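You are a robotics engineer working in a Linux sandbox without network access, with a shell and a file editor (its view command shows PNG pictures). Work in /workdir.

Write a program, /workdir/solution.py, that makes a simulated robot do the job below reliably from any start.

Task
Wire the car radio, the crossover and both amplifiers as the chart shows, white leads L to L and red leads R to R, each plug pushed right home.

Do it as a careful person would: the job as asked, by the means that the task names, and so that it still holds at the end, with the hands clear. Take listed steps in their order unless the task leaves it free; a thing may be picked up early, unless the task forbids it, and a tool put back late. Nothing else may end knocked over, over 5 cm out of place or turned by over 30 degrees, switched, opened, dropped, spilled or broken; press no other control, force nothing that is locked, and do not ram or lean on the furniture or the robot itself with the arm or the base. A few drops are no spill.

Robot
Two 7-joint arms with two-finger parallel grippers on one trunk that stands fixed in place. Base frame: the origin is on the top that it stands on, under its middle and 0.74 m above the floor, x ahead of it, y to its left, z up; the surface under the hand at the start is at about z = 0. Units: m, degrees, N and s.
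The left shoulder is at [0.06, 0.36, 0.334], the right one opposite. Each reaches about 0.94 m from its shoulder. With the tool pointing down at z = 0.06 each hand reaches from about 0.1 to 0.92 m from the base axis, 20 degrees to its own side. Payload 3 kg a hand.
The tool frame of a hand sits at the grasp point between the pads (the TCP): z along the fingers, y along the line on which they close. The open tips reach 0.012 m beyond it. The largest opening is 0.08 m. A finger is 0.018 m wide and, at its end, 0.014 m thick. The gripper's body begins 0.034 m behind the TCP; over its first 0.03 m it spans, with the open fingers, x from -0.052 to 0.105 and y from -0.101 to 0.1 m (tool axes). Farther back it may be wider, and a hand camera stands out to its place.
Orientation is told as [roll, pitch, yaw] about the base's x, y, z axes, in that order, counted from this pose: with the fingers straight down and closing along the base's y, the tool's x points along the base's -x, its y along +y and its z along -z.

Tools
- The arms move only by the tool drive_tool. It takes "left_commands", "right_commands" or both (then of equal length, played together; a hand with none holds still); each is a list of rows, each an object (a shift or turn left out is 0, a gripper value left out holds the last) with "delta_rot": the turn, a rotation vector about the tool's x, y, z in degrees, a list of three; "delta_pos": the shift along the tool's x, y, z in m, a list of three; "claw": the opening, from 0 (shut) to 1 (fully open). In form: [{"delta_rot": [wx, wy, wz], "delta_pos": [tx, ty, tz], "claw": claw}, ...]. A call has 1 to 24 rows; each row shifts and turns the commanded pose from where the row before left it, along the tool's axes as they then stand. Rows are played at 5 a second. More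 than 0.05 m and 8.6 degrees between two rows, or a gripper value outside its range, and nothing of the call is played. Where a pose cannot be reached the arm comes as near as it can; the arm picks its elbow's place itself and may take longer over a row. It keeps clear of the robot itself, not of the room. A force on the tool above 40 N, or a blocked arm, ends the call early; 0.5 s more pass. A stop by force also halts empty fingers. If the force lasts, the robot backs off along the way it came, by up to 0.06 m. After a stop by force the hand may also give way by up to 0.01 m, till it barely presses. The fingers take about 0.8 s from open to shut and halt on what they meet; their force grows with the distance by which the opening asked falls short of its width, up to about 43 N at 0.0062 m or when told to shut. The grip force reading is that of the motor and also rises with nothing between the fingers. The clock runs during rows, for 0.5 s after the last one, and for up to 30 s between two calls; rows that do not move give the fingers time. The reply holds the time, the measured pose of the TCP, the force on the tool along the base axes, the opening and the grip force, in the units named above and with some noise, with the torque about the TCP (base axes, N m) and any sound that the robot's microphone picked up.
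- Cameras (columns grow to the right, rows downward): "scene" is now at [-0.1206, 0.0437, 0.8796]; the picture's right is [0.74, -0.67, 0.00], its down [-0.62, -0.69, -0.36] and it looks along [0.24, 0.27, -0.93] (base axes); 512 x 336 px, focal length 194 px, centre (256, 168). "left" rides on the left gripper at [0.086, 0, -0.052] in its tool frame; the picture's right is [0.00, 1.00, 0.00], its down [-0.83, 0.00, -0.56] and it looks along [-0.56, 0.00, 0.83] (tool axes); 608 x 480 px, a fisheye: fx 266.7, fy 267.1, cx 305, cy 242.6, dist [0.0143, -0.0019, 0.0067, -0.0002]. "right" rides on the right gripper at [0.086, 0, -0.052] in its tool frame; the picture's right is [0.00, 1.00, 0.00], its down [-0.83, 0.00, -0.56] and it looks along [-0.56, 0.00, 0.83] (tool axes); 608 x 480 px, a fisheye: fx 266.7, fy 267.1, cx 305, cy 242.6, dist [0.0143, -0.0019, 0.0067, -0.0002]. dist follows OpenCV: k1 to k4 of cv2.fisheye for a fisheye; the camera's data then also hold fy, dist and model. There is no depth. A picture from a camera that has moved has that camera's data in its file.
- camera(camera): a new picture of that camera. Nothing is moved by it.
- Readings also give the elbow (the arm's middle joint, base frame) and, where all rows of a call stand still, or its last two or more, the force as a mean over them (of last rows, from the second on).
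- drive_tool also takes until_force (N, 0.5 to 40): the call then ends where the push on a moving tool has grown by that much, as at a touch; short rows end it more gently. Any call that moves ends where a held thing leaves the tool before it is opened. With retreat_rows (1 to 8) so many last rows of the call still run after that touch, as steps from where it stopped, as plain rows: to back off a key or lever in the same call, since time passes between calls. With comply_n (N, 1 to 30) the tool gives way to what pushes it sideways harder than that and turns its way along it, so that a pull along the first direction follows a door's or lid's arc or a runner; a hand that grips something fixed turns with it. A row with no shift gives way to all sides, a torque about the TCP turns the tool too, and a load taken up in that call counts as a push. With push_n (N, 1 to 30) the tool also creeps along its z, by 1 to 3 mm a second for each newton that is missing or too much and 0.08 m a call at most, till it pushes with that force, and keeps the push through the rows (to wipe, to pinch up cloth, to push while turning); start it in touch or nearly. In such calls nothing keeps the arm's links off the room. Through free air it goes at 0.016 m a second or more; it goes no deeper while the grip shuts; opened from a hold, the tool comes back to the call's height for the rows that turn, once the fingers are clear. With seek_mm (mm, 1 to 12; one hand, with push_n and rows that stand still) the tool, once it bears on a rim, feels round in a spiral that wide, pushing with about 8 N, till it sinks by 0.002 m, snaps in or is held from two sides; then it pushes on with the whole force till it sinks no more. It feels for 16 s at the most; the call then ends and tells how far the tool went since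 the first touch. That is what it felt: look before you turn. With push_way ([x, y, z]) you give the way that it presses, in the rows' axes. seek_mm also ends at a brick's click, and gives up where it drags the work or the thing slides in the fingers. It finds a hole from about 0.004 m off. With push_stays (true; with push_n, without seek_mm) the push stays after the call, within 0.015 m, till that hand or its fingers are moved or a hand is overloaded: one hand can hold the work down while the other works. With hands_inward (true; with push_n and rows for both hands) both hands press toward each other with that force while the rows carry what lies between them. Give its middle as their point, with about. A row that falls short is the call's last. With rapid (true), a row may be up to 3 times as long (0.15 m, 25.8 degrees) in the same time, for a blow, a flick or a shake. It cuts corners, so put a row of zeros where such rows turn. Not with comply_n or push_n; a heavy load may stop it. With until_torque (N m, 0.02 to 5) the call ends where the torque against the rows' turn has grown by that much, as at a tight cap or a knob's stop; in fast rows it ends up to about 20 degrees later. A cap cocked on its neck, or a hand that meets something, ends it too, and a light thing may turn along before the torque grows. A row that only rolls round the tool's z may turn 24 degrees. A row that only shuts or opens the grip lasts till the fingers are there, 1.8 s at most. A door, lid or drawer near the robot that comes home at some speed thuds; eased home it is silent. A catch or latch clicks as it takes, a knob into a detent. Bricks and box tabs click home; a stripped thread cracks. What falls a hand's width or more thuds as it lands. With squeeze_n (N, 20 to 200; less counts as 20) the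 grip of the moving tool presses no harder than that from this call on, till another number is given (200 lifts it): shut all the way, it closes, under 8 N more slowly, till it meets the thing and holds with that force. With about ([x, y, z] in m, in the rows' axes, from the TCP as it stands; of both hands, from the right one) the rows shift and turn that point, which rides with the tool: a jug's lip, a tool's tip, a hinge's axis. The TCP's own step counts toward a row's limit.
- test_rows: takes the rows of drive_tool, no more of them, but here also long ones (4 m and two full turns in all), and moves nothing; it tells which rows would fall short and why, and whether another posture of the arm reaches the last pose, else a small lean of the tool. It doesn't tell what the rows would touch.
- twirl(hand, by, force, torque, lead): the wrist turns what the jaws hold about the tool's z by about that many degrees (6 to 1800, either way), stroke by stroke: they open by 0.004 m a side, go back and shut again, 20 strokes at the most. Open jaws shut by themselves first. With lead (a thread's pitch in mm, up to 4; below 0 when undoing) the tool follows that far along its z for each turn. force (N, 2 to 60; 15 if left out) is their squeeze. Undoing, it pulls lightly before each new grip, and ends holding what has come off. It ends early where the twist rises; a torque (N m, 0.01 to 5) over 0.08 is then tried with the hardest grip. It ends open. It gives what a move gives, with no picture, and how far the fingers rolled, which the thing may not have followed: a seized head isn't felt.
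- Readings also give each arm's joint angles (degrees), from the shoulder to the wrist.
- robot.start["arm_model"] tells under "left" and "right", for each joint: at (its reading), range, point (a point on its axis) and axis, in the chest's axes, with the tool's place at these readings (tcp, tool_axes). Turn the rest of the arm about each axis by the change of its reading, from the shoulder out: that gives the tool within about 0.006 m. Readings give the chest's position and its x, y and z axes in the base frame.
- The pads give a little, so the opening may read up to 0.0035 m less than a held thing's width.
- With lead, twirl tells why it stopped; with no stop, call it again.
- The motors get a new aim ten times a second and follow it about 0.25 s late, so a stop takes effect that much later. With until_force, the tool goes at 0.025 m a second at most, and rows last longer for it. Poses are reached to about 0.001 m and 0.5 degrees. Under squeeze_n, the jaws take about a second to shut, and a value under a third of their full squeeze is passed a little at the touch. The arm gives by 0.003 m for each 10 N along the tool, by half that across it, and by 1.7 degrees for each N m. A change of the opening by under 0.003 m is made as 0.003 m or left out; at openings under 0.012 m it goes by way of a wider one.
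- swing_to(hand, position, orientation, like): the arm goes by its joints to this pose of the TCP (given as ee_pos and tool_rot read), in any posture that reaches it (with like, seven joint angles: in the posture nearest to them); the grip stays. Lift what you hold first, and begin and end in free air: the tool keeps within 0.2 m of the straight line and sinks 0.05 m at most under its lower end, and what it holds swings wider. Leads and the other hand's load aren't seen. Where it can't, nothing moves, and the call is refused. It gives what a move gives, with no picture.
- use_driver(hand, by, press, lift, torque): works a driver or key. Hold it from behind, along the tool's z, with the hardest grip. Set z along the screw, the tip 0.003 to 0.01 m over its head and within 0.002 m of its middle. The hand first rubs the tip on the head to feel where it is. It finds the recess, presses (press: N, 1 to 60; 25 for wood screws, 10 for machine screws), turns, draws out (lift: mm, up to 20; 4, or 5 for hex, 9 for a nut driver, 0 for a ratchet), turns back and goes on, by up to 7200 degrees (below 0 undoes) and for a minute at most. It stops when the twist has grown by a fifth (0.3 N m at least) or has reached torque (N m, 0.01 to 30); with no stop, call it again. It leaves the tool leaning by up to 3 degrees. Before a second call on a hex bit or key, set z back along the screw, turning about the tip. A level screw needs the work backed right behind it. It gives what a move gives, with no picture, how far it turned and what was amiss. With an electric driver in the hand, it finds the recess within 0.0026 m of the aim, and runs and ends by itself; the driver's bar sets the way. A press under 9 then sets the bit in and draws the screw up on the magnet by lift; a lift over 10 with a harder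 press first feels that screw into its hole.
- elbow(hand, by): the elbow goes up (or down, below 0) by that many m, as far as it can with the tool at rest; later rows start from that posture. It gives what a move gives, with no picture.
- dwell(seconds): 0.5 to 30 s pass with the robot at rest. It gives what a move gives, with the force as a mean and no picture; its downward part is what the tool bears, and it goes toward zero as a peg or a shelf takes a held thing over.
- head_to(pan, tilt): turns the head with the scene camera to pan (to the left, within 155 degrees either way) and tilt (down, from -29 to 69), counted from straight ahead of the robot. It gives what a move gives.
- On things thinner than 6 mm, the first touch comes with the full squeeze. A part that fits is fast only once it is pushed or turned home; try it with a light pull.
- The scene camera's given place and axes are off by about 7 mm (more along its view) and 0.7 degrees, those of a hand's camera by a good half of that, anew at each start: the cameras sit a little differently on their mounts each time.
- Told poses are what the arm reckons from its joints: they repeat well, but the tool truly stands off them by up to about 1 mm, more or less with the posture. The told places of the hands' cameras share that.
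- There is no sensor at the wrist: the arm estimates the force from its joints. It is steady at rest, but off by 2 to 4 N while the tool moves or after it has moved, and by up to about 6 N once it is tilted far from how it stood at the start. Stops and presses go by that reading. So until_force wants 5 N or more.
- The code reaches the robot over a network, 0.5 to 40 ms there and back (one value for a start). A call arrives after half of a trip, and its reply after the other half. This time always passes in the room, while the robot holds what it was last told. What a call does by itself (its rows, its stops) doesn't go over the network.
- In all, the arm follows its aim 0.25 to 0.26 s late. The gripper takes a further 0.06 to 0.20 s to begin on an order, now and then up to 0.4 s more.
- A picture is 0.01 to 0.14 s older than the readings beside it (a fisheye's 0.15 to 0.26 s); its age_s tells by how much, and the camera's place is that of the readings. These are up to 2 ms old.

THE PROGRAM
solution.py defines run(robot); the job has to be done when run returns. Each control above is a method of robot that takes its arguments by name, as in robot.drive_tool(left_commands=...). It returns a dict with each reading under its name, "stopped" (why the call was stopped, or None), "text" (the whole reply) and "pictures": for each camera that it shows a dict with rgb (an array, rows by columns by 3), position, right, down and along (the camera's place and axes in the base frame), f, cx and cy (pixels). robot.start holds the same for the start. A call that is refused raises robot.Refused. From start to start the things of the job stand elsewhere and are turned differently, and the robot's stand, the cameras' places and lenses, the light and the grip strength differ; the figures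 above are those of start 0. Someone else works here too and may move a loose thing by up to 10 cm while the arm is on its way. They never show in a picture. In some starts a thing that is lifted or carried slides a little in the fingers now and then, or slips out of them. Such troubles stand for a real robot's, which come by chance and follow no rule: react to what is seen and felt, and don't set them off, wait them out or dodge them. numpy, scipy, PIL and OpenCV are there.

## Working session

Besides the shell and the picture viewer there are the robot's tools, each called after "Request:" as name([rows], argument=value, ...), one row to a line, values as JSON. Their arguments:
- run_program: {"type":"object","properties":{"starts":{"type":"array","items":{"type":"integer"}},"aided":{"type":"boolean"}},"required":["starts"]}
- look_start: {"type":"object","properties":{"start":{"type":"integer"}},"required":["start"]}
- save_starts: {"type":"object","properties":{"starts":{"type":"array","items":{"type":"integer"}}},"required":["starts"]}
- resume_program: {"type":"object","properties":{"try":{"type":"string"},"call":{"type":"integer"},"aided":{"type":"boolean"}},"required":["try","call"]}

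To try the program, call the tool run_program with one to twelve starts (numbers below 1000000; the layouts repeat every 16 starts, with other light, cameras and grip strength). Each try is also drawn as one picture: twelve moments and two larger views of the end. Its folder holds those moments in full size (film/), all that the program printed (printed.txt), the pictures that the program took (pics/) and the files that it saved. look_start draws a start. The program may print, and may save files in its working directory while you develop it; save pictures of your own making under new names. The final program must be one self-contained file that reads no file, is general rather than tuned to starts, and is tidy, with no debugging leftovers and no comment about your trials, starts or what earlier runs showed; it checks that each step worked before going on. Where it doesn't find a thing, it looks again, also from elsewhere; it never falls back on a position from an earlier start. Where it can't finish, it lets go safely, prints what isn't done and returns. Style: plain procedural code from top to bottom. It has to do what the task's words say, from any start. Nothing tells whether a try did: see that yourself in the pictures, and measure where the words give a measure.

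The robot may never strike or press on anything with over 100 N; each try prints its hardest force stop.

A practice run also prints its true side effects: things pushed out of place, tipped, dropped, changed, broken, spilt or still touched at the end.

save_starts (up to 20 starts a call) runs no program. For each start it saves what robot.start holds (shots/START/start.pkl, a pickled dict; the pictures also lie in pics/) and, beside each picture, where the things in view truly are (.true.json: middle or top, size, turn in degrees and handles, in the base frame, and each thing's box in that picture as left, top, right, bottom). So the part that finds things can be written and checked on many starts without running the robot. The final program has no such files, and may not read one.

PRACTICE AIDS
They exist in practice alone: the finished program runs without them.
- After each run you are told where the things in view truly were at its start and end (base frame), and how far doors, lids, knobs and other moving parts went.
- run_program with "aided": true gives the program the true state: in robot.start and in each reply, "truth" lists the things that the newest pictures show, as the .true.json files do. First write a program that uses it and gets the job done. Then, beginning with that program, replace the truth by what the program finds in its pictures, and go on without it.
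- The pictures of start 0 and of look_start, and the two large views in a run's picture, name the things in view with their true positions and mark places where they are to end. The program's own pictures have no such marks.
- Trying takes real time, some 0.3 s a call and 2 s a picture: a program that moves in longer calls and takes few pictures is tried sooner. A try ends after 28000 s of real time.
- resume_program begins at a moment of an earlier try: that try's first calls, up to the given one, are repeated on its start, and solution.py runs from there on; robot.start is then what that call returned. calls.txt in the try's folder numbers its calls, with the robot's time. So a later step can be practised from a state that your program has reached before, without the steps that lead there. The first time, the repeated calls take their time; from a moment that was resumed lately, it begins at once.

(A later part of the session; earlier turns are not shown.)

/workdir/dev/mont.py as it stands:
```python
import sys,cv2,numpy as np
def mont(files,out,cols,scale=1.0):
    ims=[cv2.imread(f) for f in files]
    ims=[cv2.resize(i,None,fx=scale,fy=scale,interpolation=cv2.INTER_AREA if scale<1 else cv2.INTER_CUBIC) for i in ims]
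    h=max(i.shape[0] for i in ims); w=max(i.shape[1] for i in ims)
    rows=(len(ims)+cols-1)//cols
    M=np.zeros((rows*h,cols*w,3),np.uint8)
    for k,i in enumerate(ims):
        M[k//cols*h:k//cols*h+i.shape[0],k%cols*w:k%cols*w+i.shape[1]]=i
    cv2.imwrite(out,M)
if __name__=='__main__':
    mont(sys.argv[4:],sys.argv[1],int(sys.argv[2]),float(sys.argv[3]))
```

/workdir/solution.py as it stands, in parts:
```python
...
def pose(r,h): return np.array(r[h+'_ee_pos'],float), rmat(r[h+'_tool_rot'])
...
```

View /workdir/tmp/a.png

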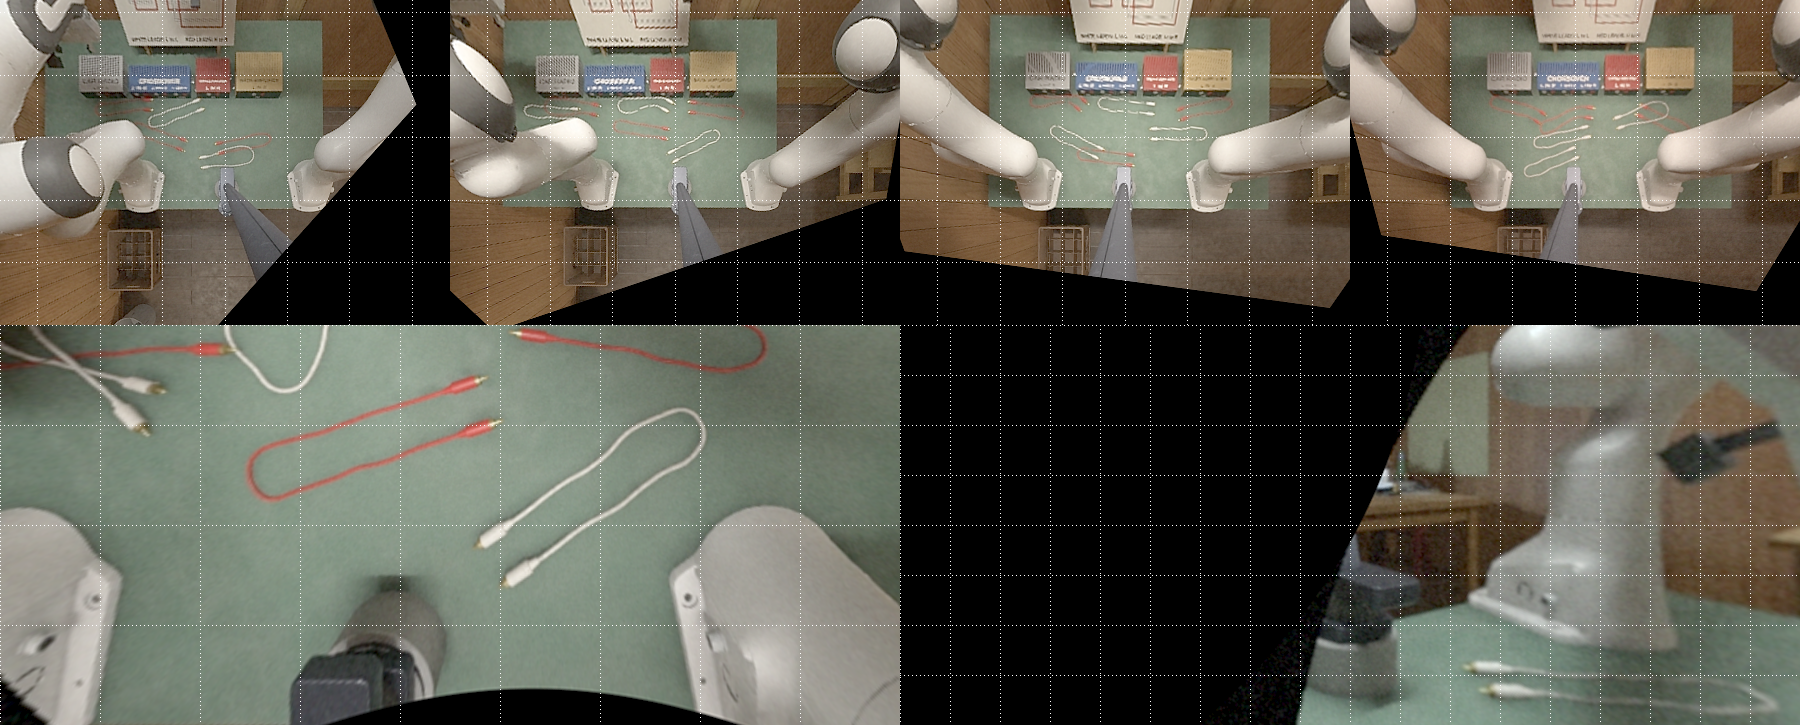

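```bash
cd /workdir; mkdir -p src; cat > src/10_head.py <<'E'
"""Wire the car radio, the crossover and both amplifiers with the six audio leads.

The hand cameras are calibrated on the sockets. Then, again and again, the table is
surveyed, the leads are traced, and one plug is carried to its socket and pushed home.
A plug that cannot be gripped where it lies is first drawn into the open by its cord.

Poses are [x, y, z, roll, pitch, yaw] in the base frame, in metres and degrees.
"""
import itertools

import cv2
import numpy as np
from scipy.optimize import least_squares, minimize
from scipy.spatial.transform import Rotation

HANDS = ("left", "right")
COLOURS = ("white", "red")

# The chart: which pair of sockets is joined to which. White is L, red is R.
CHART = (("low", "bass"), ("high", "treble"), ("radio", "in"))

# The units: depth, width and height, and the middle of each socket pair along the front.
UNITS = {
    "radio": {"size": (0.150, 0.172, 0.050), "pairs": {"radio": 0.0}},
    "crossover": {"size": (0.100, 0.246, 0.046), "pairs": {"in": 0.082, "high": 0.0, "low": -0.082}},
    "treble": {"size": (0.130, 0.136, 0.046), "pairs": {"treble": 0.0}},
    "bass": {"size": (0.160, 0.190, 0.052), "pairs": {"bass": 0.0}},
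}
SOCKET_SIDE = {"white": 0.018, "red": -0.018}
SOCKET_HEIGHT = 0.030

# The robot.
SHOULDER = {"left": np.array([0.06, 0.36]), "right": np.array([0.06, -0.36])}
SIDE = {"left": 1, "right": -1}
FINGERS_DOWN = np.diag([-1.0, 1.0, -1.0])

# What the program knows so far; filled in by run().
S = {}

E
cat > src/20_motion.py <<'E'

# ---------------------------------------------------------------- moving

def wrap(angle):
    return (angle + 180.0) % 360.0 - 180.0


def unit_vector(yaw):
    return np.array([np.cos(np.radians(yaw)), np.sin(np.radians(yaw))])


def heading_of(vector):
    return np.degrees(np.arctan2(vector[1], vector[0]))


def axes_of(pose):
    return Rotation.from_euler("xyz", pose[3:], degrees=True).as_matrix() @ FINGERS_DOWN


def wrist_middle(hand, place):
    """The yaw at which the last joint stands in the middle of its range."""
    return heading_of(place[:2] - SHOULDER[hand]) - 45.0 * SIDE[hand]


def make_pose(hand, place, yaw=0.0, pitch=0.0, roll=0.0):
    """A pose whose yaw is counted the way round that the wrist can turn."""
    middle = wrist_middle(hand, np.asarray(place))
    return np.array([*place, roll, pitch, middle + wrap(yaw - middle)], float)


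def reading(hand, name):
    return S["reply"][f"{hand}_{name}"]


def pose_of(hand):
    roll, pitch, yaw = reading(hand, "tool_rot")
    return make_pose(hand, reading(hand, "ee_pos"), yaw, pitch, roll)


def raised(pose, height):
    return np.array([pose[0], pose[1], height, *pose[3:]])


def rows_through(hand, poses, step, turn):
    """Rows that lead from where the hand stands through these poses."""
    rows, last = [], pose_of(hand)
    for goal in poses:
        change = goal - last
        count = int(np.ceil(max(np.linalg.norm(change[:3]) / step, np.abs(change[3:]).sum() / turn, 1e-6)))
        for k in range(count):
            before, after = axes_of(last + change * k / count), axes_of(last + change * (k + 1) / count)
            rows.append({"delta_pos": (before.T @ change[:3] / count).tolist(),
                         "delta_rot": Rotation.from_matrix(before.T @ after).as_rotvec(degrees=True).tolist()})
        last = goal
    return rows


def drive(hand, rows, **options):
    """Play the rows; True if nothing stopped them."""
    for first in range(0, len(rows), 24):
        S["reply"] = S["robot"].drive_tool(**{f"{hand}_commands": rows[first:first + 24]}, **options)
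        if S["reply"]["stopped"]:
            return False
    return True


def move(hand, poses, step=0.045, opening=None, **options):
    """Go through the poses; True if the hand arrived."""
    rows = rows_through(hand, poses, step, 8.3)
    if opening is not None:
        rows[0]["claw"] = opening / 0.08
    unstopped = drive(hand, rows, **options)
    miss = pose_of(hand) - poses[-1]
    return unstopped and np.linalg.norm(miss[:3]) < 0.008 and np.abs(wrap(miss[3:])).max() < 3.0


def in_reach(hand, poses):
    """Ask the robot whether it can go through the poses from where it stands."""
    rows = rows_through(hand, poses, 0.25, 60.0)
    try:
        return "fall short" not in S["robot"].test_rows(**{f"{hand}_commands": rows})["text"]
    except S["robot"].Refused:
        return False

E
cat > src/30_camera.py <<'E'

# ---------------------------------------------------------------- pictures

def remounted(picture, error):
    """The picture with its camera shifted and turned (in its own axes) by the mount's error."""
    axes = picture["told_axes"]
    return dict(picture, position=picture["told_position"] + axes @ error[:3],
                axes=axes @ Rotation.from_rotvec(error[3:]).as_matrix())


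def prepared(raw, camera):
    picture = {"rgb": np.asarray(raw["rgb"])[..., :3], "camera": camera,
               "told_position": np.asarray(raw["position"], float),
               "told_axes": np.stack([raw["right"], raw["down"], raw["along"]], axis=1),
               "focal": np.array([raw["f"], raw.get("fy", raw["f"])]),
               "centre": np.array([raw["cx"], raw["cy"]]),
               "dist": np.asarray(raw["dist"]) if raw.get("model") == "fisheye" else None}
    return remounted(picture, S["mount"][camera])


def photograph(hand):
    """A picture from a hand's camera, taken once the arm has come to rest."""
    S["reply"] = S["robot"].dwell(seconds=0.5)
    picture = prepared(S["robot"].camera(camera=hand)["pictures"][hand], hand)
    picture["pose"] = pose_of(hand)
    return picture


def project(picture, points):
    local = (np.asarray(points) - picture["position"]) @ picture["axes"]
    if picture["dist"] is None:
        return picture["centre"] + picture["focal"] * local[..., :2] / np.maximum(local[..., 2:], 1e-6)
    radius = np.hypot(local[..., 0], local[..., 1]) + 1e-12
    angle = np.arctan2(radius, local[..., 2])
    bent = angle * np.polyval([*picture["dist"][::-1], 1.0], angle ** 2)
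    return picture["centre"] + picture["focal"] * local[..., :2] * (bent / radius)[..., None]


def sample(picture, points, image=None):
    """The picture's colours at a grid of points in the room."""
    pixels = project(picture, points).astype(np.float32)
    image = picture["rgb"] if image is None else image
    return cv2.remap(image, pixels[..., 0], pixels[..., 1], cv2.INTER_CUBIC).astype(np.float32)


def level_grid(corner, shape, pitch, height):
    """Points of a level plane; rows run along x and columns along y."""
    rows, columns = np.indices(shape)
    return np.stack([corner[0] + rows * pitch, corner[1] + columns * pitch, np.full(shape, height)], axis=-1)

E
cat > dev/e1.py <<'E'
def run(robot):
    S.update(robot=robot,reply=robot.start,mount={c:np.zeros(6) for c in ('left','right','scene')})
    p=prepared(robot.start['pictures']['scene'],'scene')
    g=level_grid((0.25,-0.7),(110,390),0.004,0.048)
    im=cv2.GaussianBlur(sample(p,g),(0,0),1)+4
    m=((im[...,2]>1.25*im[...,0])&(im[...,2]>1.1*im[...,1])).astype(np.float32)
    a=cv2.boxFilter(m,-1,(61,25)); i,j=np.unravel_index(a.argmax(),a.shape)
    x,y=g[i,j,:2]; fx=x-0.053
    def go(h,place,yaw=0,pitch=0,pic=True):
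        ok=move(h,[make_pose(h,place,yaw,pitch)])
        print(h,np.round(place,3),ok,S['reply']['stopped'],reading(h,'joint angles'),S['reply']['clock'])
        if pic: photograph(h)
    go('left',[0.36,y+0.30,0.28],0,20,pic=False)
    go('right',[0.35,y-0.32,0.26],0,20)
    go('right',[fx-0.03,y-0.40,0.10],-20)
    go('right',[fx-0.03,y-0.28,0.10],25)
    go('right',[fx-0.03,y-0.12,0.10],-25)
    go('right',[0.35,y-0.08,0.26],0,20)
    go('right',[0.35,y-0.42,0.26],0,20,pic=False)
    go('left',[0.35,y+0.17,0.26],0,20)
    go('left',[fx-0.03,y+0.22,0.10],20)
    go('left',[fx-0.03,y+0.12,0.10],-25)
    go('left',[fx-0.03,y-0.06,0.10],25)
    print('.'*10)
E
cat src/[123]*.py dev/e1.py > solution.py
```

```text
(no output)
```

Request:
run_program(starts=[0,11])

```text
start 0: the program ran to its end; ended at 28 s after 29 calls; force stops 0; side effects: none; picture: runs/009_start0/film.png
truly, at the start (base frame, m): white audio lead middle [0.225, 0.588, 0.003]; white plug middle [0.207, 0.458, 0.006], turned -9.0 degrees; white plug middle [0.251, 0.46, 0.006], turned -10.0 degrees; red audio lead middle [0.36, 0.463, 0.003]; red plug middle [0.347, 0.336, 0.006], turned -176.0 degrees; red plug middle [0.391, 0.334, 0.006], turned -7.0 degrees; white audio lead middle [0.323, 0.239, 0.003]; white plug middle [0.347, 0.11, 0.006], turned 8.0 degrees; white plug middle [0.388, 0.125, 0.006], turned 8.0 degrees; red audio lead middle [0.241, 0.311, 0.003]; red plug middle [0.177, 0.197, 0.006], turned 172.0 degrees; red plug middle [0.218, 0.182, 0.006], turned -32.0 degrees; white audio lead middle [0.144, -0.029, 0.004]; white plug middle [0.099, 0.092, 0.006], turned -124.0 degrees; white plug middle [0.142, 0.099, 0.006], turned 2.0 degrees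; red audio lead middle [0.208, -0.098, 0.003]
truly, at the end (base frame, m): white audio lead middle [0.225, 0.588, 0.003]; white plug middle [0.207, 0.458, 0.006], turned -9.0 degrees; white plug middle [0.251, 0.46, 0.006], turned -10.0 degrees; red audio lead middle [0.36, 0.463, 0.003]; red plug middle [0.347, 0.336, 0.006], turned -176.0 degrees; red plug middle [0.391, 0.334, 0.006], turned -7.0 degrees; white audio lead middle [0.323, 0.239, 0.003]; white plug middle [0.347, 0.11, 0.006], turned 8.0 degrees; white plug middle [0.388, 0.125, 0.006], turned 8.0 degrees; red audio lead middle [0.241, 0.311, 0.003]; red plug middle [0.177, 0.197, 0.006], turned 172.0 degrees; red plug middle [0.218, 0.182, 0.006], turned -32.0 degrees; white audio lead middle [0.144, -0.029, 0.004]; white plug middle [0.099, 0.092, 0.006], turned -124.0 degrees; white plug middle [0.142, 0.099, 0.006], turned 2.0 degrees; red audio lead middle [0.208, -0.098, 0.003]
left [0.36  0.592 0.28 ] True None [-29.5, -15.4, -3.2, 141.3, -11.6, 71.8, -27.2] 1.4
right [ 0.35  -0.028  0.26 ] True None [-23.1, -11.9, 65.0, 133.2, 25.0, 69.8, 27.4] 3.1
right [ 0.363 -0.108  0.1  ] True None [-21.1, 8.0, 56.5, 156.6, -20.1, 20.1, 74.2] 5.9
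right [0.363 0.012 0.1  ] True None [-7.3, 25.1, 53.6, 138.8, -40.2, 32.1, 54.3] 8.9
right [0.363 0.172 0.1  ] True None [23.5, 37.7, 38.5, 111.8, -34.2, 42.4, 107.3] 11.7
right [0.35  0.212 0.26 ] True None [13.6, 40.5, 57.6, 91.9, -15.7, 73.2, 71.8] 14.4
right [ 0.35  -0.128  0.26 ] True None [-81.1, 34.7, 117.2, 144.5, -17.5, 69.4, 53.6] 17.6
left [0.35  0.462 0.26 ] True None [-21.2, -25.8, 5.1, 153.7, -4.2, 71.1, -14.8] 18.8
left [0.363 0.512 0.1  ] True None [-26.4, -2.8, -0.4, 166.9, -0.4, 16.1, -6.6] 21.3
left [0.363 0.412 0.1  ] True None [-12.7, -7.0, 3.7, 172.4, 1.9, 14.6, -35.6] 24.0
left [0.363 0.232 0.1  ] True None [-4.9, -5.0, 30.6, 169.0, 8.8, 15.4, 42.1] 26.7
..........

start 11: the program ran to its end; ended at 30 s after 29 calls; force stops 0; side effects: none; picture: runs/009_start11/film.png
truly, at the start (base frame, m): white audio lead middle [0.105, 0.12, 0.003]; red audio lead middle [0.352, 0.263, 0.003]; red plug middle [0.323, 0.132, 0.006], turned -37.0 degrees; white audio lead middle [0.216, 0.075, 0.003]; red audio lead middle [0.297, 0.054, 0.003]; red plug middle [0.304, -0.065, 0.006], turned 179.0 degrees; red plug middle [0.347, -0.07, 0.006], turned -13.0 degrees; white audio lead middle [0.322, -0.311, 0.007]; white plug middle [0.305, -0.182, 0.006], turned 17.0 degrees; red audio lead middle [0.283, -0.403, 0.003]; red plug middle [0.313, -0.276, 0.006], turned 159.0 degrees; red plug middle [0.354, -0.293, 0.006], turned -32.0 degrees
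truly, at the end (base frame, m): white audio lead middle [0.105, 0.12, 0.003]; white plug middle [0.133, -0.008, 0.006], turned 10.0 degrees; white plug middle [0.174, 0.009, 0.006], turned 10.0 degrees; red audio lead middle [0.352, 0.263, 0.003]; red plug middle [0.286, 0.155, 0.006], turned 155.0 degrees; red plug middle [0.323, 0.132, 0.006], turned -37.0 degrees; white audio lead middle [0.216, 0.075, 0.003]; white plug middle [0.222, -0.055, 0.006], turned 1.0 degrees; white plug middle [0.265, -0.046, 0.006], turned 0.0 degrees; red audio lead middle [0.297, 0.054, 0.003]; red plug middle [0.304, -0.065, 0.006], turned 179.0 degrees; red plug middle [0.347, -0.07, 0.006], turned -13.0 degrees; white audio lead middle [0.322, -0.311, 0.007]; white plug middle [0.263, -0.196, 0.006], turned 14.0 degrees; white plug middle [0.305, -0.182, 0.006], turned 17.0 degrees; red audio lead middle [0.283, -0.403, 0.003]
left [0.36  0.328 0.28 ] True None [6.1, -27.9, -1.1, 152.1, 1.6, 75.7, 4.4] 2.3
right [ 0.35  -0.292  0.26 ] True None [5.6, -27.3, 5.3, 154.7, 6.2, 72.0, 7.2] 4.0
right [ 0.387 -0.372  0.1  ] True None [-5.1, -4.7, 3.1, 169.1, 1.0, 15.6, 16.9] 6.6
right [ 0.387 -0.252  0.1  ] True None [7.9, -2.1, 10.7, 165.8, 1.1, 16.5, -7.2] 9.4
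right [ 0.387 -0.092  0.1  ] True None [21.2, 7.6, 17.0, 152.0, -6.5, 20.7, 69.1] 12.4
right [ 0.35  -0.052  0.26 ] True None [20.5, -7.8, 20.8, 136.4, 16.8, 67.5, 31.8] 15.2
right [ 0.35  -0.392  0.26 ] True None [-0.4, -28.0, -4.7, 155.4, -3.5, 72.6, -2.6] 19.2
left [0.35  0.198 0.26 ] True None [15.0, -21.6, 9.8, 149.9, 12.0, 70.6, 18.0] 20.3
left [0.387 0.248 0.1  ] True None [6.0, -2.0, 13.3, 165.7, 1.5, 16.3, 37.7] 22.9
left [0.387 0.148 0.1  ] True None [12.5, 3.8, 19.5, 157.8, -4.5, 18.9, 11.0] 25.7
left [ 0.387 -0.032  0.1  ] True None [33.9, 17.9, 15.3, 135.2, -9.6, 27.7, 82.0] 28.8
..........
```

```bash
cd /workdir; D=$(ls -d runs/* | tail -2|head -1); python3 dev/mont.py tmp/a.png 3 0.8 $(ls $D/pics/*.png | grep -v 000_)
```

```text
(no output)
```

View /workdir/tmp/a.png

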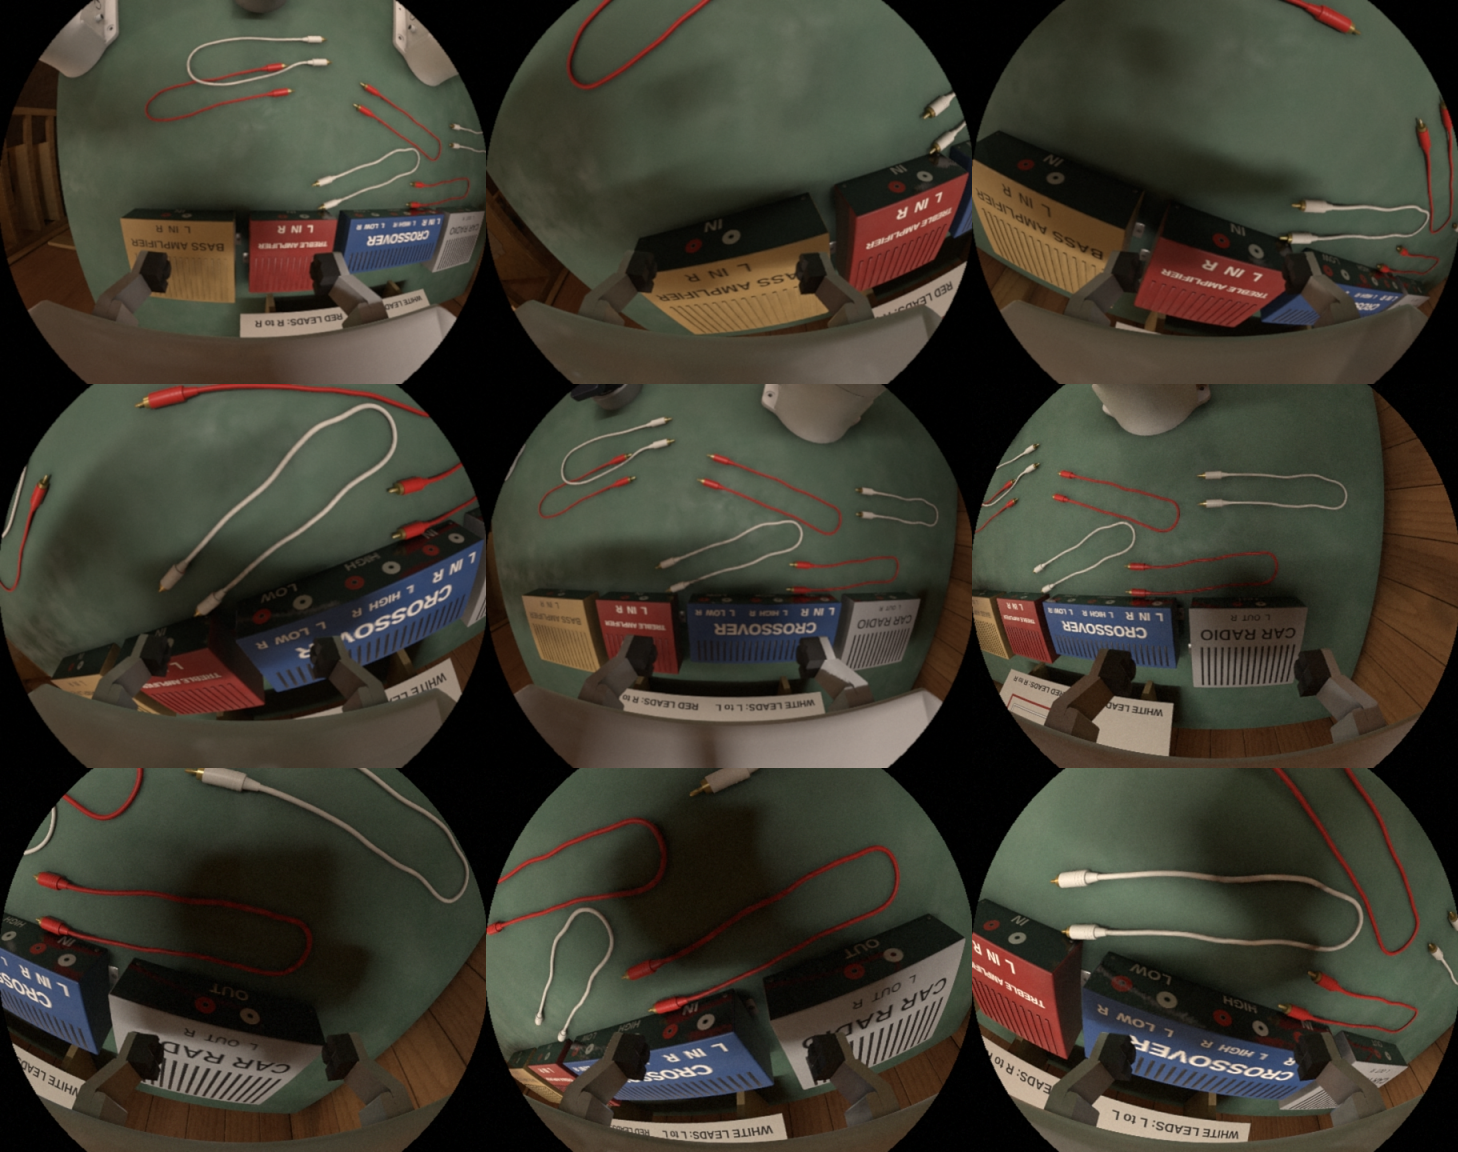

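```bash
cd /workdir; sed -i 's/^        print(h,np.round(place,3),ok.*/        if not ok: print(h,np.round(place,3),ok,S["reply"]["stopped"])/' dev/e1.py; cat src/[123]*.py dev/e1.py > solution.py
```

```text
(no output)
```

Request:
run_program(starts=[1,3,4,7,9,12,13,14])

```text
start 1: the program ran to its end; ended at 28 s after 29 calls; force stops 0; side effects: none; picture: runs/010_start1/film.png
truly, at the start (base frame, m): white audio lead middle [0.238, 0.452, 0.003]; white plug middle [0.188, 0.331, 0.006], turned -28.0 degrees; white plug middle [0.231, 0.322, 0.006], turned -28.0 degrees; red audio lead middle [0.287, 0.384, 0.003]; red plug middle [0.277, 0.25, 0.006], turned -154.0 degrees; red plug middle [0.317, 0.268, 0.006], turned 17.0 degrees; white audio lead middle [0.288, 0.136, 0.005]; white plug middle [0.301, 0.013, 0.006], turned -161.0 degrees; white plug middle [0.336, 0.009, 0.006], turned -162.0 degrees; red audio lead middle [0.225, 0.086, 0.003]; red plug middle [0.194, -0.04, 0.006], turned -174.0 degrees; red plug middle [0.238, -0.046, 0.006], turned -14.0 degrees; white audio lead middle [0.247, -0.291, 0.006]; white plug middle [0.231, -0.162, 0.006], turned 9.0 degrees; red audio lead middle [0.29, -0.22, 0.003]; red plug middle [0.282, -0.089, 0.006], turned 177.0 degrees
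truly, at the end (base frame, m): white audio lead middle [0.238, 0.452, 0.003]; white plug middle [0.188, 0.331, 0.006], turned -28.0 degrees; white plug middle [0.231, 0.322, 0.006], turned -28.0 degrees; red audio lead middle [0.287, 0.384, 0.003]; red plug middle [0.277, 0.25, 0.006], turned -154.0 degrees; red plug middle [0.317, 0.268, 0.006], turned 17.0 degrees; white audio lead middle [0.288, 0.136, 0.005]; white plug middle [0.301, 0.013, 0.006], turned -161.0 degrees; white plug middle [0.336, 0.009, 0.006], turned -162.0 degrees; red audio lead middle [0.225, 0.086, 0.003]; red plug middle [0.194, -0.04, 0.006], turned -174.0 degrees; red plug middle [0.238, -0.046, 0.006], turned -14.0 degrees; white audio lead middle [0.247, -0.291, 0.006]; white plug middle [0.189, -0.181, 0.006], turned -178.0 degrees; white plug middle [0.231, -0.162, 0.006], turned 9.0 degrees; red audio lead middle [0.29, -0.22, 0.003]
..........

start 3: the program ran to its end; ended at 29 s after 29 calls; force stops 0; side effects: none; picture: runs/010_start3/film.png
truly, at the start (base frame, m): white audio lead middle [0.255, 0.327, 0.003]; red audio lead middle [0.356, 0.265, 0.003]; red plug middle [0.333, 0.139, 0.006], turned -175.0 degrees; red plug middle [0.378, 0.133, 0.006], turned -12.0 degrees; white audio lead middle [0.322, 0.104, 0.003]; white plug middle [0.309, -0.027, 0.006], turned -9.0 degrees; white plug middle [0.352, -0.024, 0.006], turned -6.0 degrees; red audio lead middle [0.226, 0.133, 0.003]; white audio lead middle [0.281, -0.383, 0.003]; red audio lead middle [0.347, -0.314, 0.003]; red plug middle [0.325, -0.185, 0.006], turned -171.0 degrees; red plug middle [0.369, -0.186, 0.006], turned -22.0 degrees
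truly, at the end (base frame, m): white audio lead middle [0.255, 0.327, 0.003]; white plug middle [0.167, 0.231, 0.006], turned -45.0 degrees; white plug middle [0.204, 0.207, 0.006], turned -45.0 degrees; red audio lead middle [0.356, 0.265, 0.003]; red plug middle [0.333, 0.139, 0.006], turned -175.0 degrees; red plug middle [0.378, 0.133, 0.006], turned -12.0 degrees; white audio lead middle [0.322, 0.104, 0.003]; white plug middle [0.309, -0.027, 0.006], turned -9.0 degrees; white plug middle [0.352, -0.024, 0.006], turned -6.0 degrees; red audio lead middle [0.226, 0.133, 0.003]; red plug middle [0.171, 0.014, 0.006], turned 177.0 degrees; red plug middle [0.214, 0.003, 0.006], turned -27.0 degrees; white audio lead middle [0.281, -0.383, 0.003]; white plug middle [0.197, -0.283, 0.006], turned 24.0 degrees; white plug middle [0.235, -0.26, 0.006], turned -77.0 degrees; red audio lead middle [0.347, -0.314, 0.003]
..........

start 4: the program ran to its end; ended at 27 s after 29 calls; force stops 0; side effects: none; picture: runs/010_start4/film.png
truly, at the start (base frame, m): white audio lead middle [0.237, 0.475, 0.003]; white plug middle [0.209, 0.347, 0.006], turned 92.0 degrees; white plug middle [0.253, 0.345, 0.006], turned -17.0 degrees; red audio lead middle [0.343, 0.454, 0.003]; red plug middle [0.341, 0.323, 0.006], turned -159.0 degrees; red plug middle [0.385, 0.33, 0.006], turned -3.0 degrees; white audio lead middle [0.297, 0.183, 0.003]; white plug middle [0.282, 0.053, 0.006], turned -9.0 degrees; white plug middle [0.326, 0.056, 0.006], turned -9.0 degrees; red audio lead middle [0.218, 0.29, 0.003]; red plug middle [0.201, 0.16, 0.006], turned -161.0 degrees; red plug middle [0.245, 0.162, 0.006], turned -14.0 degrees; white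 audio lead middle [0.205, -0.124, 0.003]; white plug middle [0.125, -0.021, 0.006], turned 26.0 degrees; white plug middle [0.164, 0.0, 0.006], turned 26.0 degrees; red audio lead middle [0.226, -0.053, 0.003]
truly, at the end (base frame, m): white audio lead middle [0.237, 0.475, 0.003]; white plug middle [0.209, 0.347, 0.006], turned 92.0 degrees; white plug middle [0.253, 0.345, 0.006], turned -17.0 degrees; red audio lead middle [0.343, 0.454, 0.003]; red plug middle [0.341, 0.323, 0.006], turned -159.0 degrees; red plug middle [0.385, 0.33, 0.006], turned -3.0 degrees; white audio lead middle [0.297, 0.183, 0.003]; white plug middle [0.282, 0.053, 0.006], turned -9.0 degrees; white plug middle [0.326, 0.056, 0.006], turned -9.0 degrees; red audio lead middle [0.218, 0.29, 0.003]; red plug middle [0.201, 0.16, 0.006], turned -161.0 degrees; red plug middle [0.245, 0.162, 0.006], turned -14.0 degrees; white audio lead middle [0.205, -0.124, 0.003]; white plug middle [0.125, -0.021, 0.006], turned 26.0 degrees; white plug middle [0.164, 0.0, 0.006], turned 26.0 degrees; red audio lead middle [0.226, -0.053, 0.003]
..........

start 7: the program ran to its end; ended at 28 s after 29 calls; force stops 0; side effects: none; picture: runs/010_start7/film.png
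truly, at the start (base frame, m): white audio lead middle [0.338, 0.586, 0.003]; white plug middle [0.305, 0.46, 0.006], turned -17.0 degrees; white plug middle [0.349, 0.456, 0.006], turned -22.0 degrees; red audio lead middle [0.359, 0.498, 0.004]; red plug middle [0.324, 0.375, 0.006], turned -165.0 degrees; red plug middle [0.367, 0.366, 0.006], turned -169.0 degrees; white audio lead middle [0.373, 0.175, 0.004]; white plug middle [0.344, 0.063, 0.006], turned 167.0 degrees; white plug middle [0.382, 0.042, 0.006], turned -30.0 degrees; red audio lead middle [0.263, 0.19, 0.003]; red plug middle [0.22, 0.066, 0.006], turned -177.0 degrees; red plug middle [0.263, 0.059, 0.006], turned -22.0 degrees; white audio lead middle [0.201, -0.085, 0.003]; red audio lead middle [0.341, -0.183, 0.003]; red plug middle [0.334, -0.052, 0.006], turned 176.0 degrees; red plug middle [0.378, -0.057, 0.006], turned -18.0 degrees
truly, at the end (base frame, m): white audio lead middle [0.338, 0.586, 0.003]; white plug middle [0.305, 0.46, 0.006], turned -17.0 degrees; white plug middle [0.349, 0.456, 0.006], turned -22.0 degrees; red audio lead middle [0.359, 0.498, 0.004]; red plug middle [0.324, 0.375, 0.006], turned -165.0 degrees; red plug middle [0.367, 0.366, 0.006], turned -169.0 degrees; white audio lead middle [0.373, 0.175, 0.004]; white plug middle [0.344, 0.063, 0.006], turned 167.0 degrees; white plug middle [0.382, 0.042, 0.006], turned -30.0 degrees; red audio lead middle [0.263, 0.19, 0.003]; red plug middle [0.22, 0.066, 0.006], turned -177.0 degrees; red plug middle [0.263, 0.059, 0.006], turned -22.0 degrees; white audio lead middle [0.201, -0.085, 0.003]; white plug middle [0.122, 0.019, 0.006], turned 15.0 degrees; white plug middle [0.16, 0.04, 0.006], turned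 15.0 degrees; red audio lead middle [0.341, -0.183, 0.003]
..........

start 9: the program ran to its end; ended at 29 s after 29 calls; force stops 0; side effects: none; picture: runs/010_start9/film.png
truly, at the start (base frame, m): white audio lead middle [0.212, 0.227, 0.004]; red audio lead middle [0.379, 0.305, 0.003]; red plug middle [0.341, 0.199, 0.006], turned 148.0 degrees; red plug middle [0.375, 0.171, 0.006], turned -44.0 degrees; white audio lead middle [0.359, 0.014, 0.003]; white plug middle [0.322, -0.112, 0.006], turned -18.0 degrees; white plug middle [0.366, -0.117, 0.006], turned -19.0 degrees; red audio lead middle [0.14, 0.1, 0.003]; white audio lead middle [0.24, -0.255, 0.003]; white plug middle [0.259, -0.126, 0.006], turned -12.0 degrees; red audio lead middle [0.357, -0.368, 0.003]; red plug middle [0.303, -0.251, 0.006], turned -155.0 degrees; red plug middle [0.344, -0.236, 0.006], turned 15.0 degrees
truly, at the end (base frame, m): white audio lead middle [0.212, 0.227, 0.004]; white plug middle [0.135, 0.122, 0.006], turned 101.0 degrees; white plug middle [0.174, 0.101, 0.006], turned -51.0 degrees; red audio lead middle [0.379, 0.305, 0.003]; red plug middle [0.341, 0.199, 0.006], turned 148.0 degrees; red plug middle [0.375, 0.171, 0.006], turned -44.0 degrees; white audio lead middle [0.359, 0.014, 0.003]; white plug middle [0.322, -0.112, 0.006], turned -18.0 degrees; white plug middle [0.366, -0.117, 0.006], turned -19.0 degrees; red audio lead middle [0.14, 0.1, 0.003]; red plug middle [0.104, -0.026, 0.006], turned -170.0 degrees; red plug middle [0.147, -0.031, 0.006], turned -26.0 degrees; white audio lead middle [0.24, -0.255, 0.003]; white plug middle [0.215, -0.127, 0.006], turned -12.0 degrees; white plug middle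 [0.259, -0.126, 0.006], turned -12.0 degrees; red audio lead middle [0.357, -0.368, 0.003]
..........

start 12: the program ran to its end; ended at 28 s after 29 calls; force stops 0; side effects: none; picture: runs/010_start12/film.png
truly, at the start (base frame, m): white audio lead middle [0.244, 0.485, 0.004]; white plug middle [0.185, 0.366, 0.006], turned 159.0 degrees; white plug middle [0.226, 0.358, 0.006], turned 166.0 degrees; red audio lead middle [0.279, 0.496, 0.004]; red plug middle [0.275, 0.369, 0.006], turned 178.0 degrees; red plug middle [0.319, 0.368, 0.006], turned 2.0 degrees; white audio lead middle [0.439, 0.209, 0.045]; white plug middle [0.352, 0.145, 0.006], turned 145.0 degrees; white plug middle [0.386, 0.118, 0.006], turned -52.0 degrees; red audio lead middle [0.199, 0.223, 0.003]; red plug middle [0.134, 0.109, 0.006], turned 173.0 degrees; red plug middle [0.176, 0.094, 0.006], turned -32.0 degrees; white audio lead middle [0.1, -0.09, 0.003]; white plug middle [0.104, 0.04, 0.006], turned -25.0 degrees; white plug middle [0.147, 0.031, 0.006], turned -25.0 degrees; red audio lead middle [0.324, -0.207, 0.003]
truly, at the end (base frame, m): white audio lead middle [0.244, 0.485, 0.004]; white plug middle [0.185, 0.366, 0.006], turned 159.0 degrees; white plug middle [0.226, 0.358, 0.006], turned 166.0 degrees; red audio lead middle [0.279, 0.496, 0.004]; red plug middle [0.275, 0.369, 0.006], turned 178.0 degrees; red plug middle [0.319, 0.368, 0.006], turned 2.0 degrees; white audio lead middle [0.439, 0.209, 0.045]; white plug middle [0.352, 0.145, 0.006], turned 145.0 degrees; white plug middle [0.386, 0.118, 0.006], turned -52.0 degrees; red audio lead middle [0.199, 0.223, 0.003]; red plug middle [0.134, 0.109, 0.006],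 turned 173.0 degrees; red plug middle [0.176, 0.094, 0.006], turned -32.0 degrees; white audio lead middle [0.1, -0.09, 0.003]; white plug middle [0.104, 0.04, 0.006], turned -25.0 degrees; white plug middle [0.147, 0.031, 0.006], turned -25.0 degrees; red audio lead middle [0.324, -0.207, 0.003]
..........

start 13: the program ran to its end; ended at 27 s after 29 calls; force stops 0; side effects: none; picture: runs/010_start13/film.png
truly, at the start (base frame, m): white audio lead middle [0.241, 0.505, 0.004]; white plug middle [0.167, 0.399, 0.006], turned -20.0 degrees; white plug middle [0.205, 0.377, 0.006], turned -27.0 degrees; red audio lead middle [0.259, 0.565, 0.005]; red plug middle [0.277, 0.435, 0.006], turned 27.0 degrees; red plug middle [0.32, 0.449, 0.006], turned 14.0 degrees; white audio lead middle [0.258, 0.256, 0.005]; white plug middle [0.29, 0.131, 0.006], turned 27.0 degrees; white plug middle [0.332, 0.147, 0.006], turned 24.0 degrees; red audio lead middle [0.258, 0.2, 0.003]; red plug middle [0.197, 0.084, 0.006], turned -45.0 degrees; red plug middle [0.238, 0.07, 0.006], turned -23.0 degrees; white audio lead middle [0.147, -0.103, 0.003]; white plug middle [0.095, 0.017, 0.006], turned 0.0 degrees; white plug middle [0.138, 0.028, 0.006], turned 0.0 degrees; red audio lead middle [0.357, -0.113, 0.003]
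truly, at the end (base frame, m): white audio lead middle [0.241, 0.505, 0.004]; white plug middle [0.167, 0.399, 0.006], turned -20.0 degrees; white plug middle [0.205, 0.377, 0.006], turned -27.0 degrees; red audio lead middle [0.259, 0.565, 0.005]; red plug middle [0.277, 0.435, 0.006], turned 27.0 degrees; red plug middle [0.32, 0.449, 0.006], turned 14.0 degrees; white audio lead middle [0.258, 0.256, 0.005]; white plug middle [0.29, 0.131, 0.006], turned 27.0 degrees; white plug middle [0.332, 0.147, 0.006], turned 24.0 degrees; red audio lead middle [0.258, 0.2, 0.003]; red plug middle [0.197, 0.084, 0.006], turned -45.0 degrees; red plug middle [0.238, 0.07, 0.006], turned -23.0 degrees; white audio lead middle [0.147, -0.103, 0.003]; white plug middle [0.095, 0.017, 0.006], turned 0.0 degrees; white plug middle [0.138, 0.028, 0.006], turned 0.0 degrees; red audio lead middle [0.357, -0.113, 0.003]
..........

start 14: the program ran to its end; ended at 27 s after 29 calls; force stops 0; side effects: none; picture: runs/010_start14/film.png
truly, at the start (base frame, m): white audio lead middle [0.186, 0.466, 0.003]; white plug middle [0.205, 0.336, 0.006], turned 7.0 degrees; white plug middle [0.247, 0.35, 0.006], turned 6.0 degrees; red audio lead middle [0.374, 0.475, 0.003]; red plug middle [0.337, 0.361, 0.006], turned 159.0 degrees; red plug middle [0.376, 0.341, 0.006], turned -32.0 degrees; white audio lead middle [0.329, 0.175, 0.003]; white plug middle [0.331, 0.044, 0.006], turned -1.0 degrees; white plug middle [0.374, 0.052, 0.006], turned -2.0 degrees; red audio lead middle [0.22, 0.187, 0.003]; red plug middle [0.148, 0.078, 0.006], turned 169.0 degrees; red plug middle [0.188, 0.06, 0.006], turned -36.0 degrees; white audio lead middle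 [0.326, -0.076, 0.003]; white plug middle [0.236, 0.02, 0.006], turned 5.0 degrees; white plug middle [0.274, 0.043, 0.006], turned 23.0 degrees; red audio lead middle [0.309, -0.171, 0.004]
truly, at the end (base frame, m): white audio lead middle [0.186, 0.466, 0.003]; white plug middle [0.205, 0.336, 0.006], turned 7.0 degrees; white plug middle [0.247, 0.35, 0.006], turned 6.0 degrees; red audio lead middle [0.374, 0.475, 0.003]; red plug middle [0.337, 0.361, 0.006], turned 159.0 degrees; red plug middle [0.376, 0.341, 0.006], turned -32.0 degrees; white audio lead middle [0.329, 0.175, 0.003]; white plug middle [0.331, 0.044, 0.006], turned -1.0 degrees; white plug middle [0.374, 0.052, 0.006], turned -2.0 degrees; red audio lead middle [0.22, 0.187, 0.003]; red plug middle [0.148, 0.078, 0.006], turned 169.0 degrees; red plug middle [0.188, 0.06, 0.006], turned -36.0 degrees; white audio lead middle [0.326, -0.076, 0.003]; white plug middle [0.236, 0.02, 0.006], turned 5.0 degrees; white plug middle [0.274, 0.043, 0.006], turned 23.0 degrees; red audio lead middle [0.309, -0.171, 0.004]
..........
```

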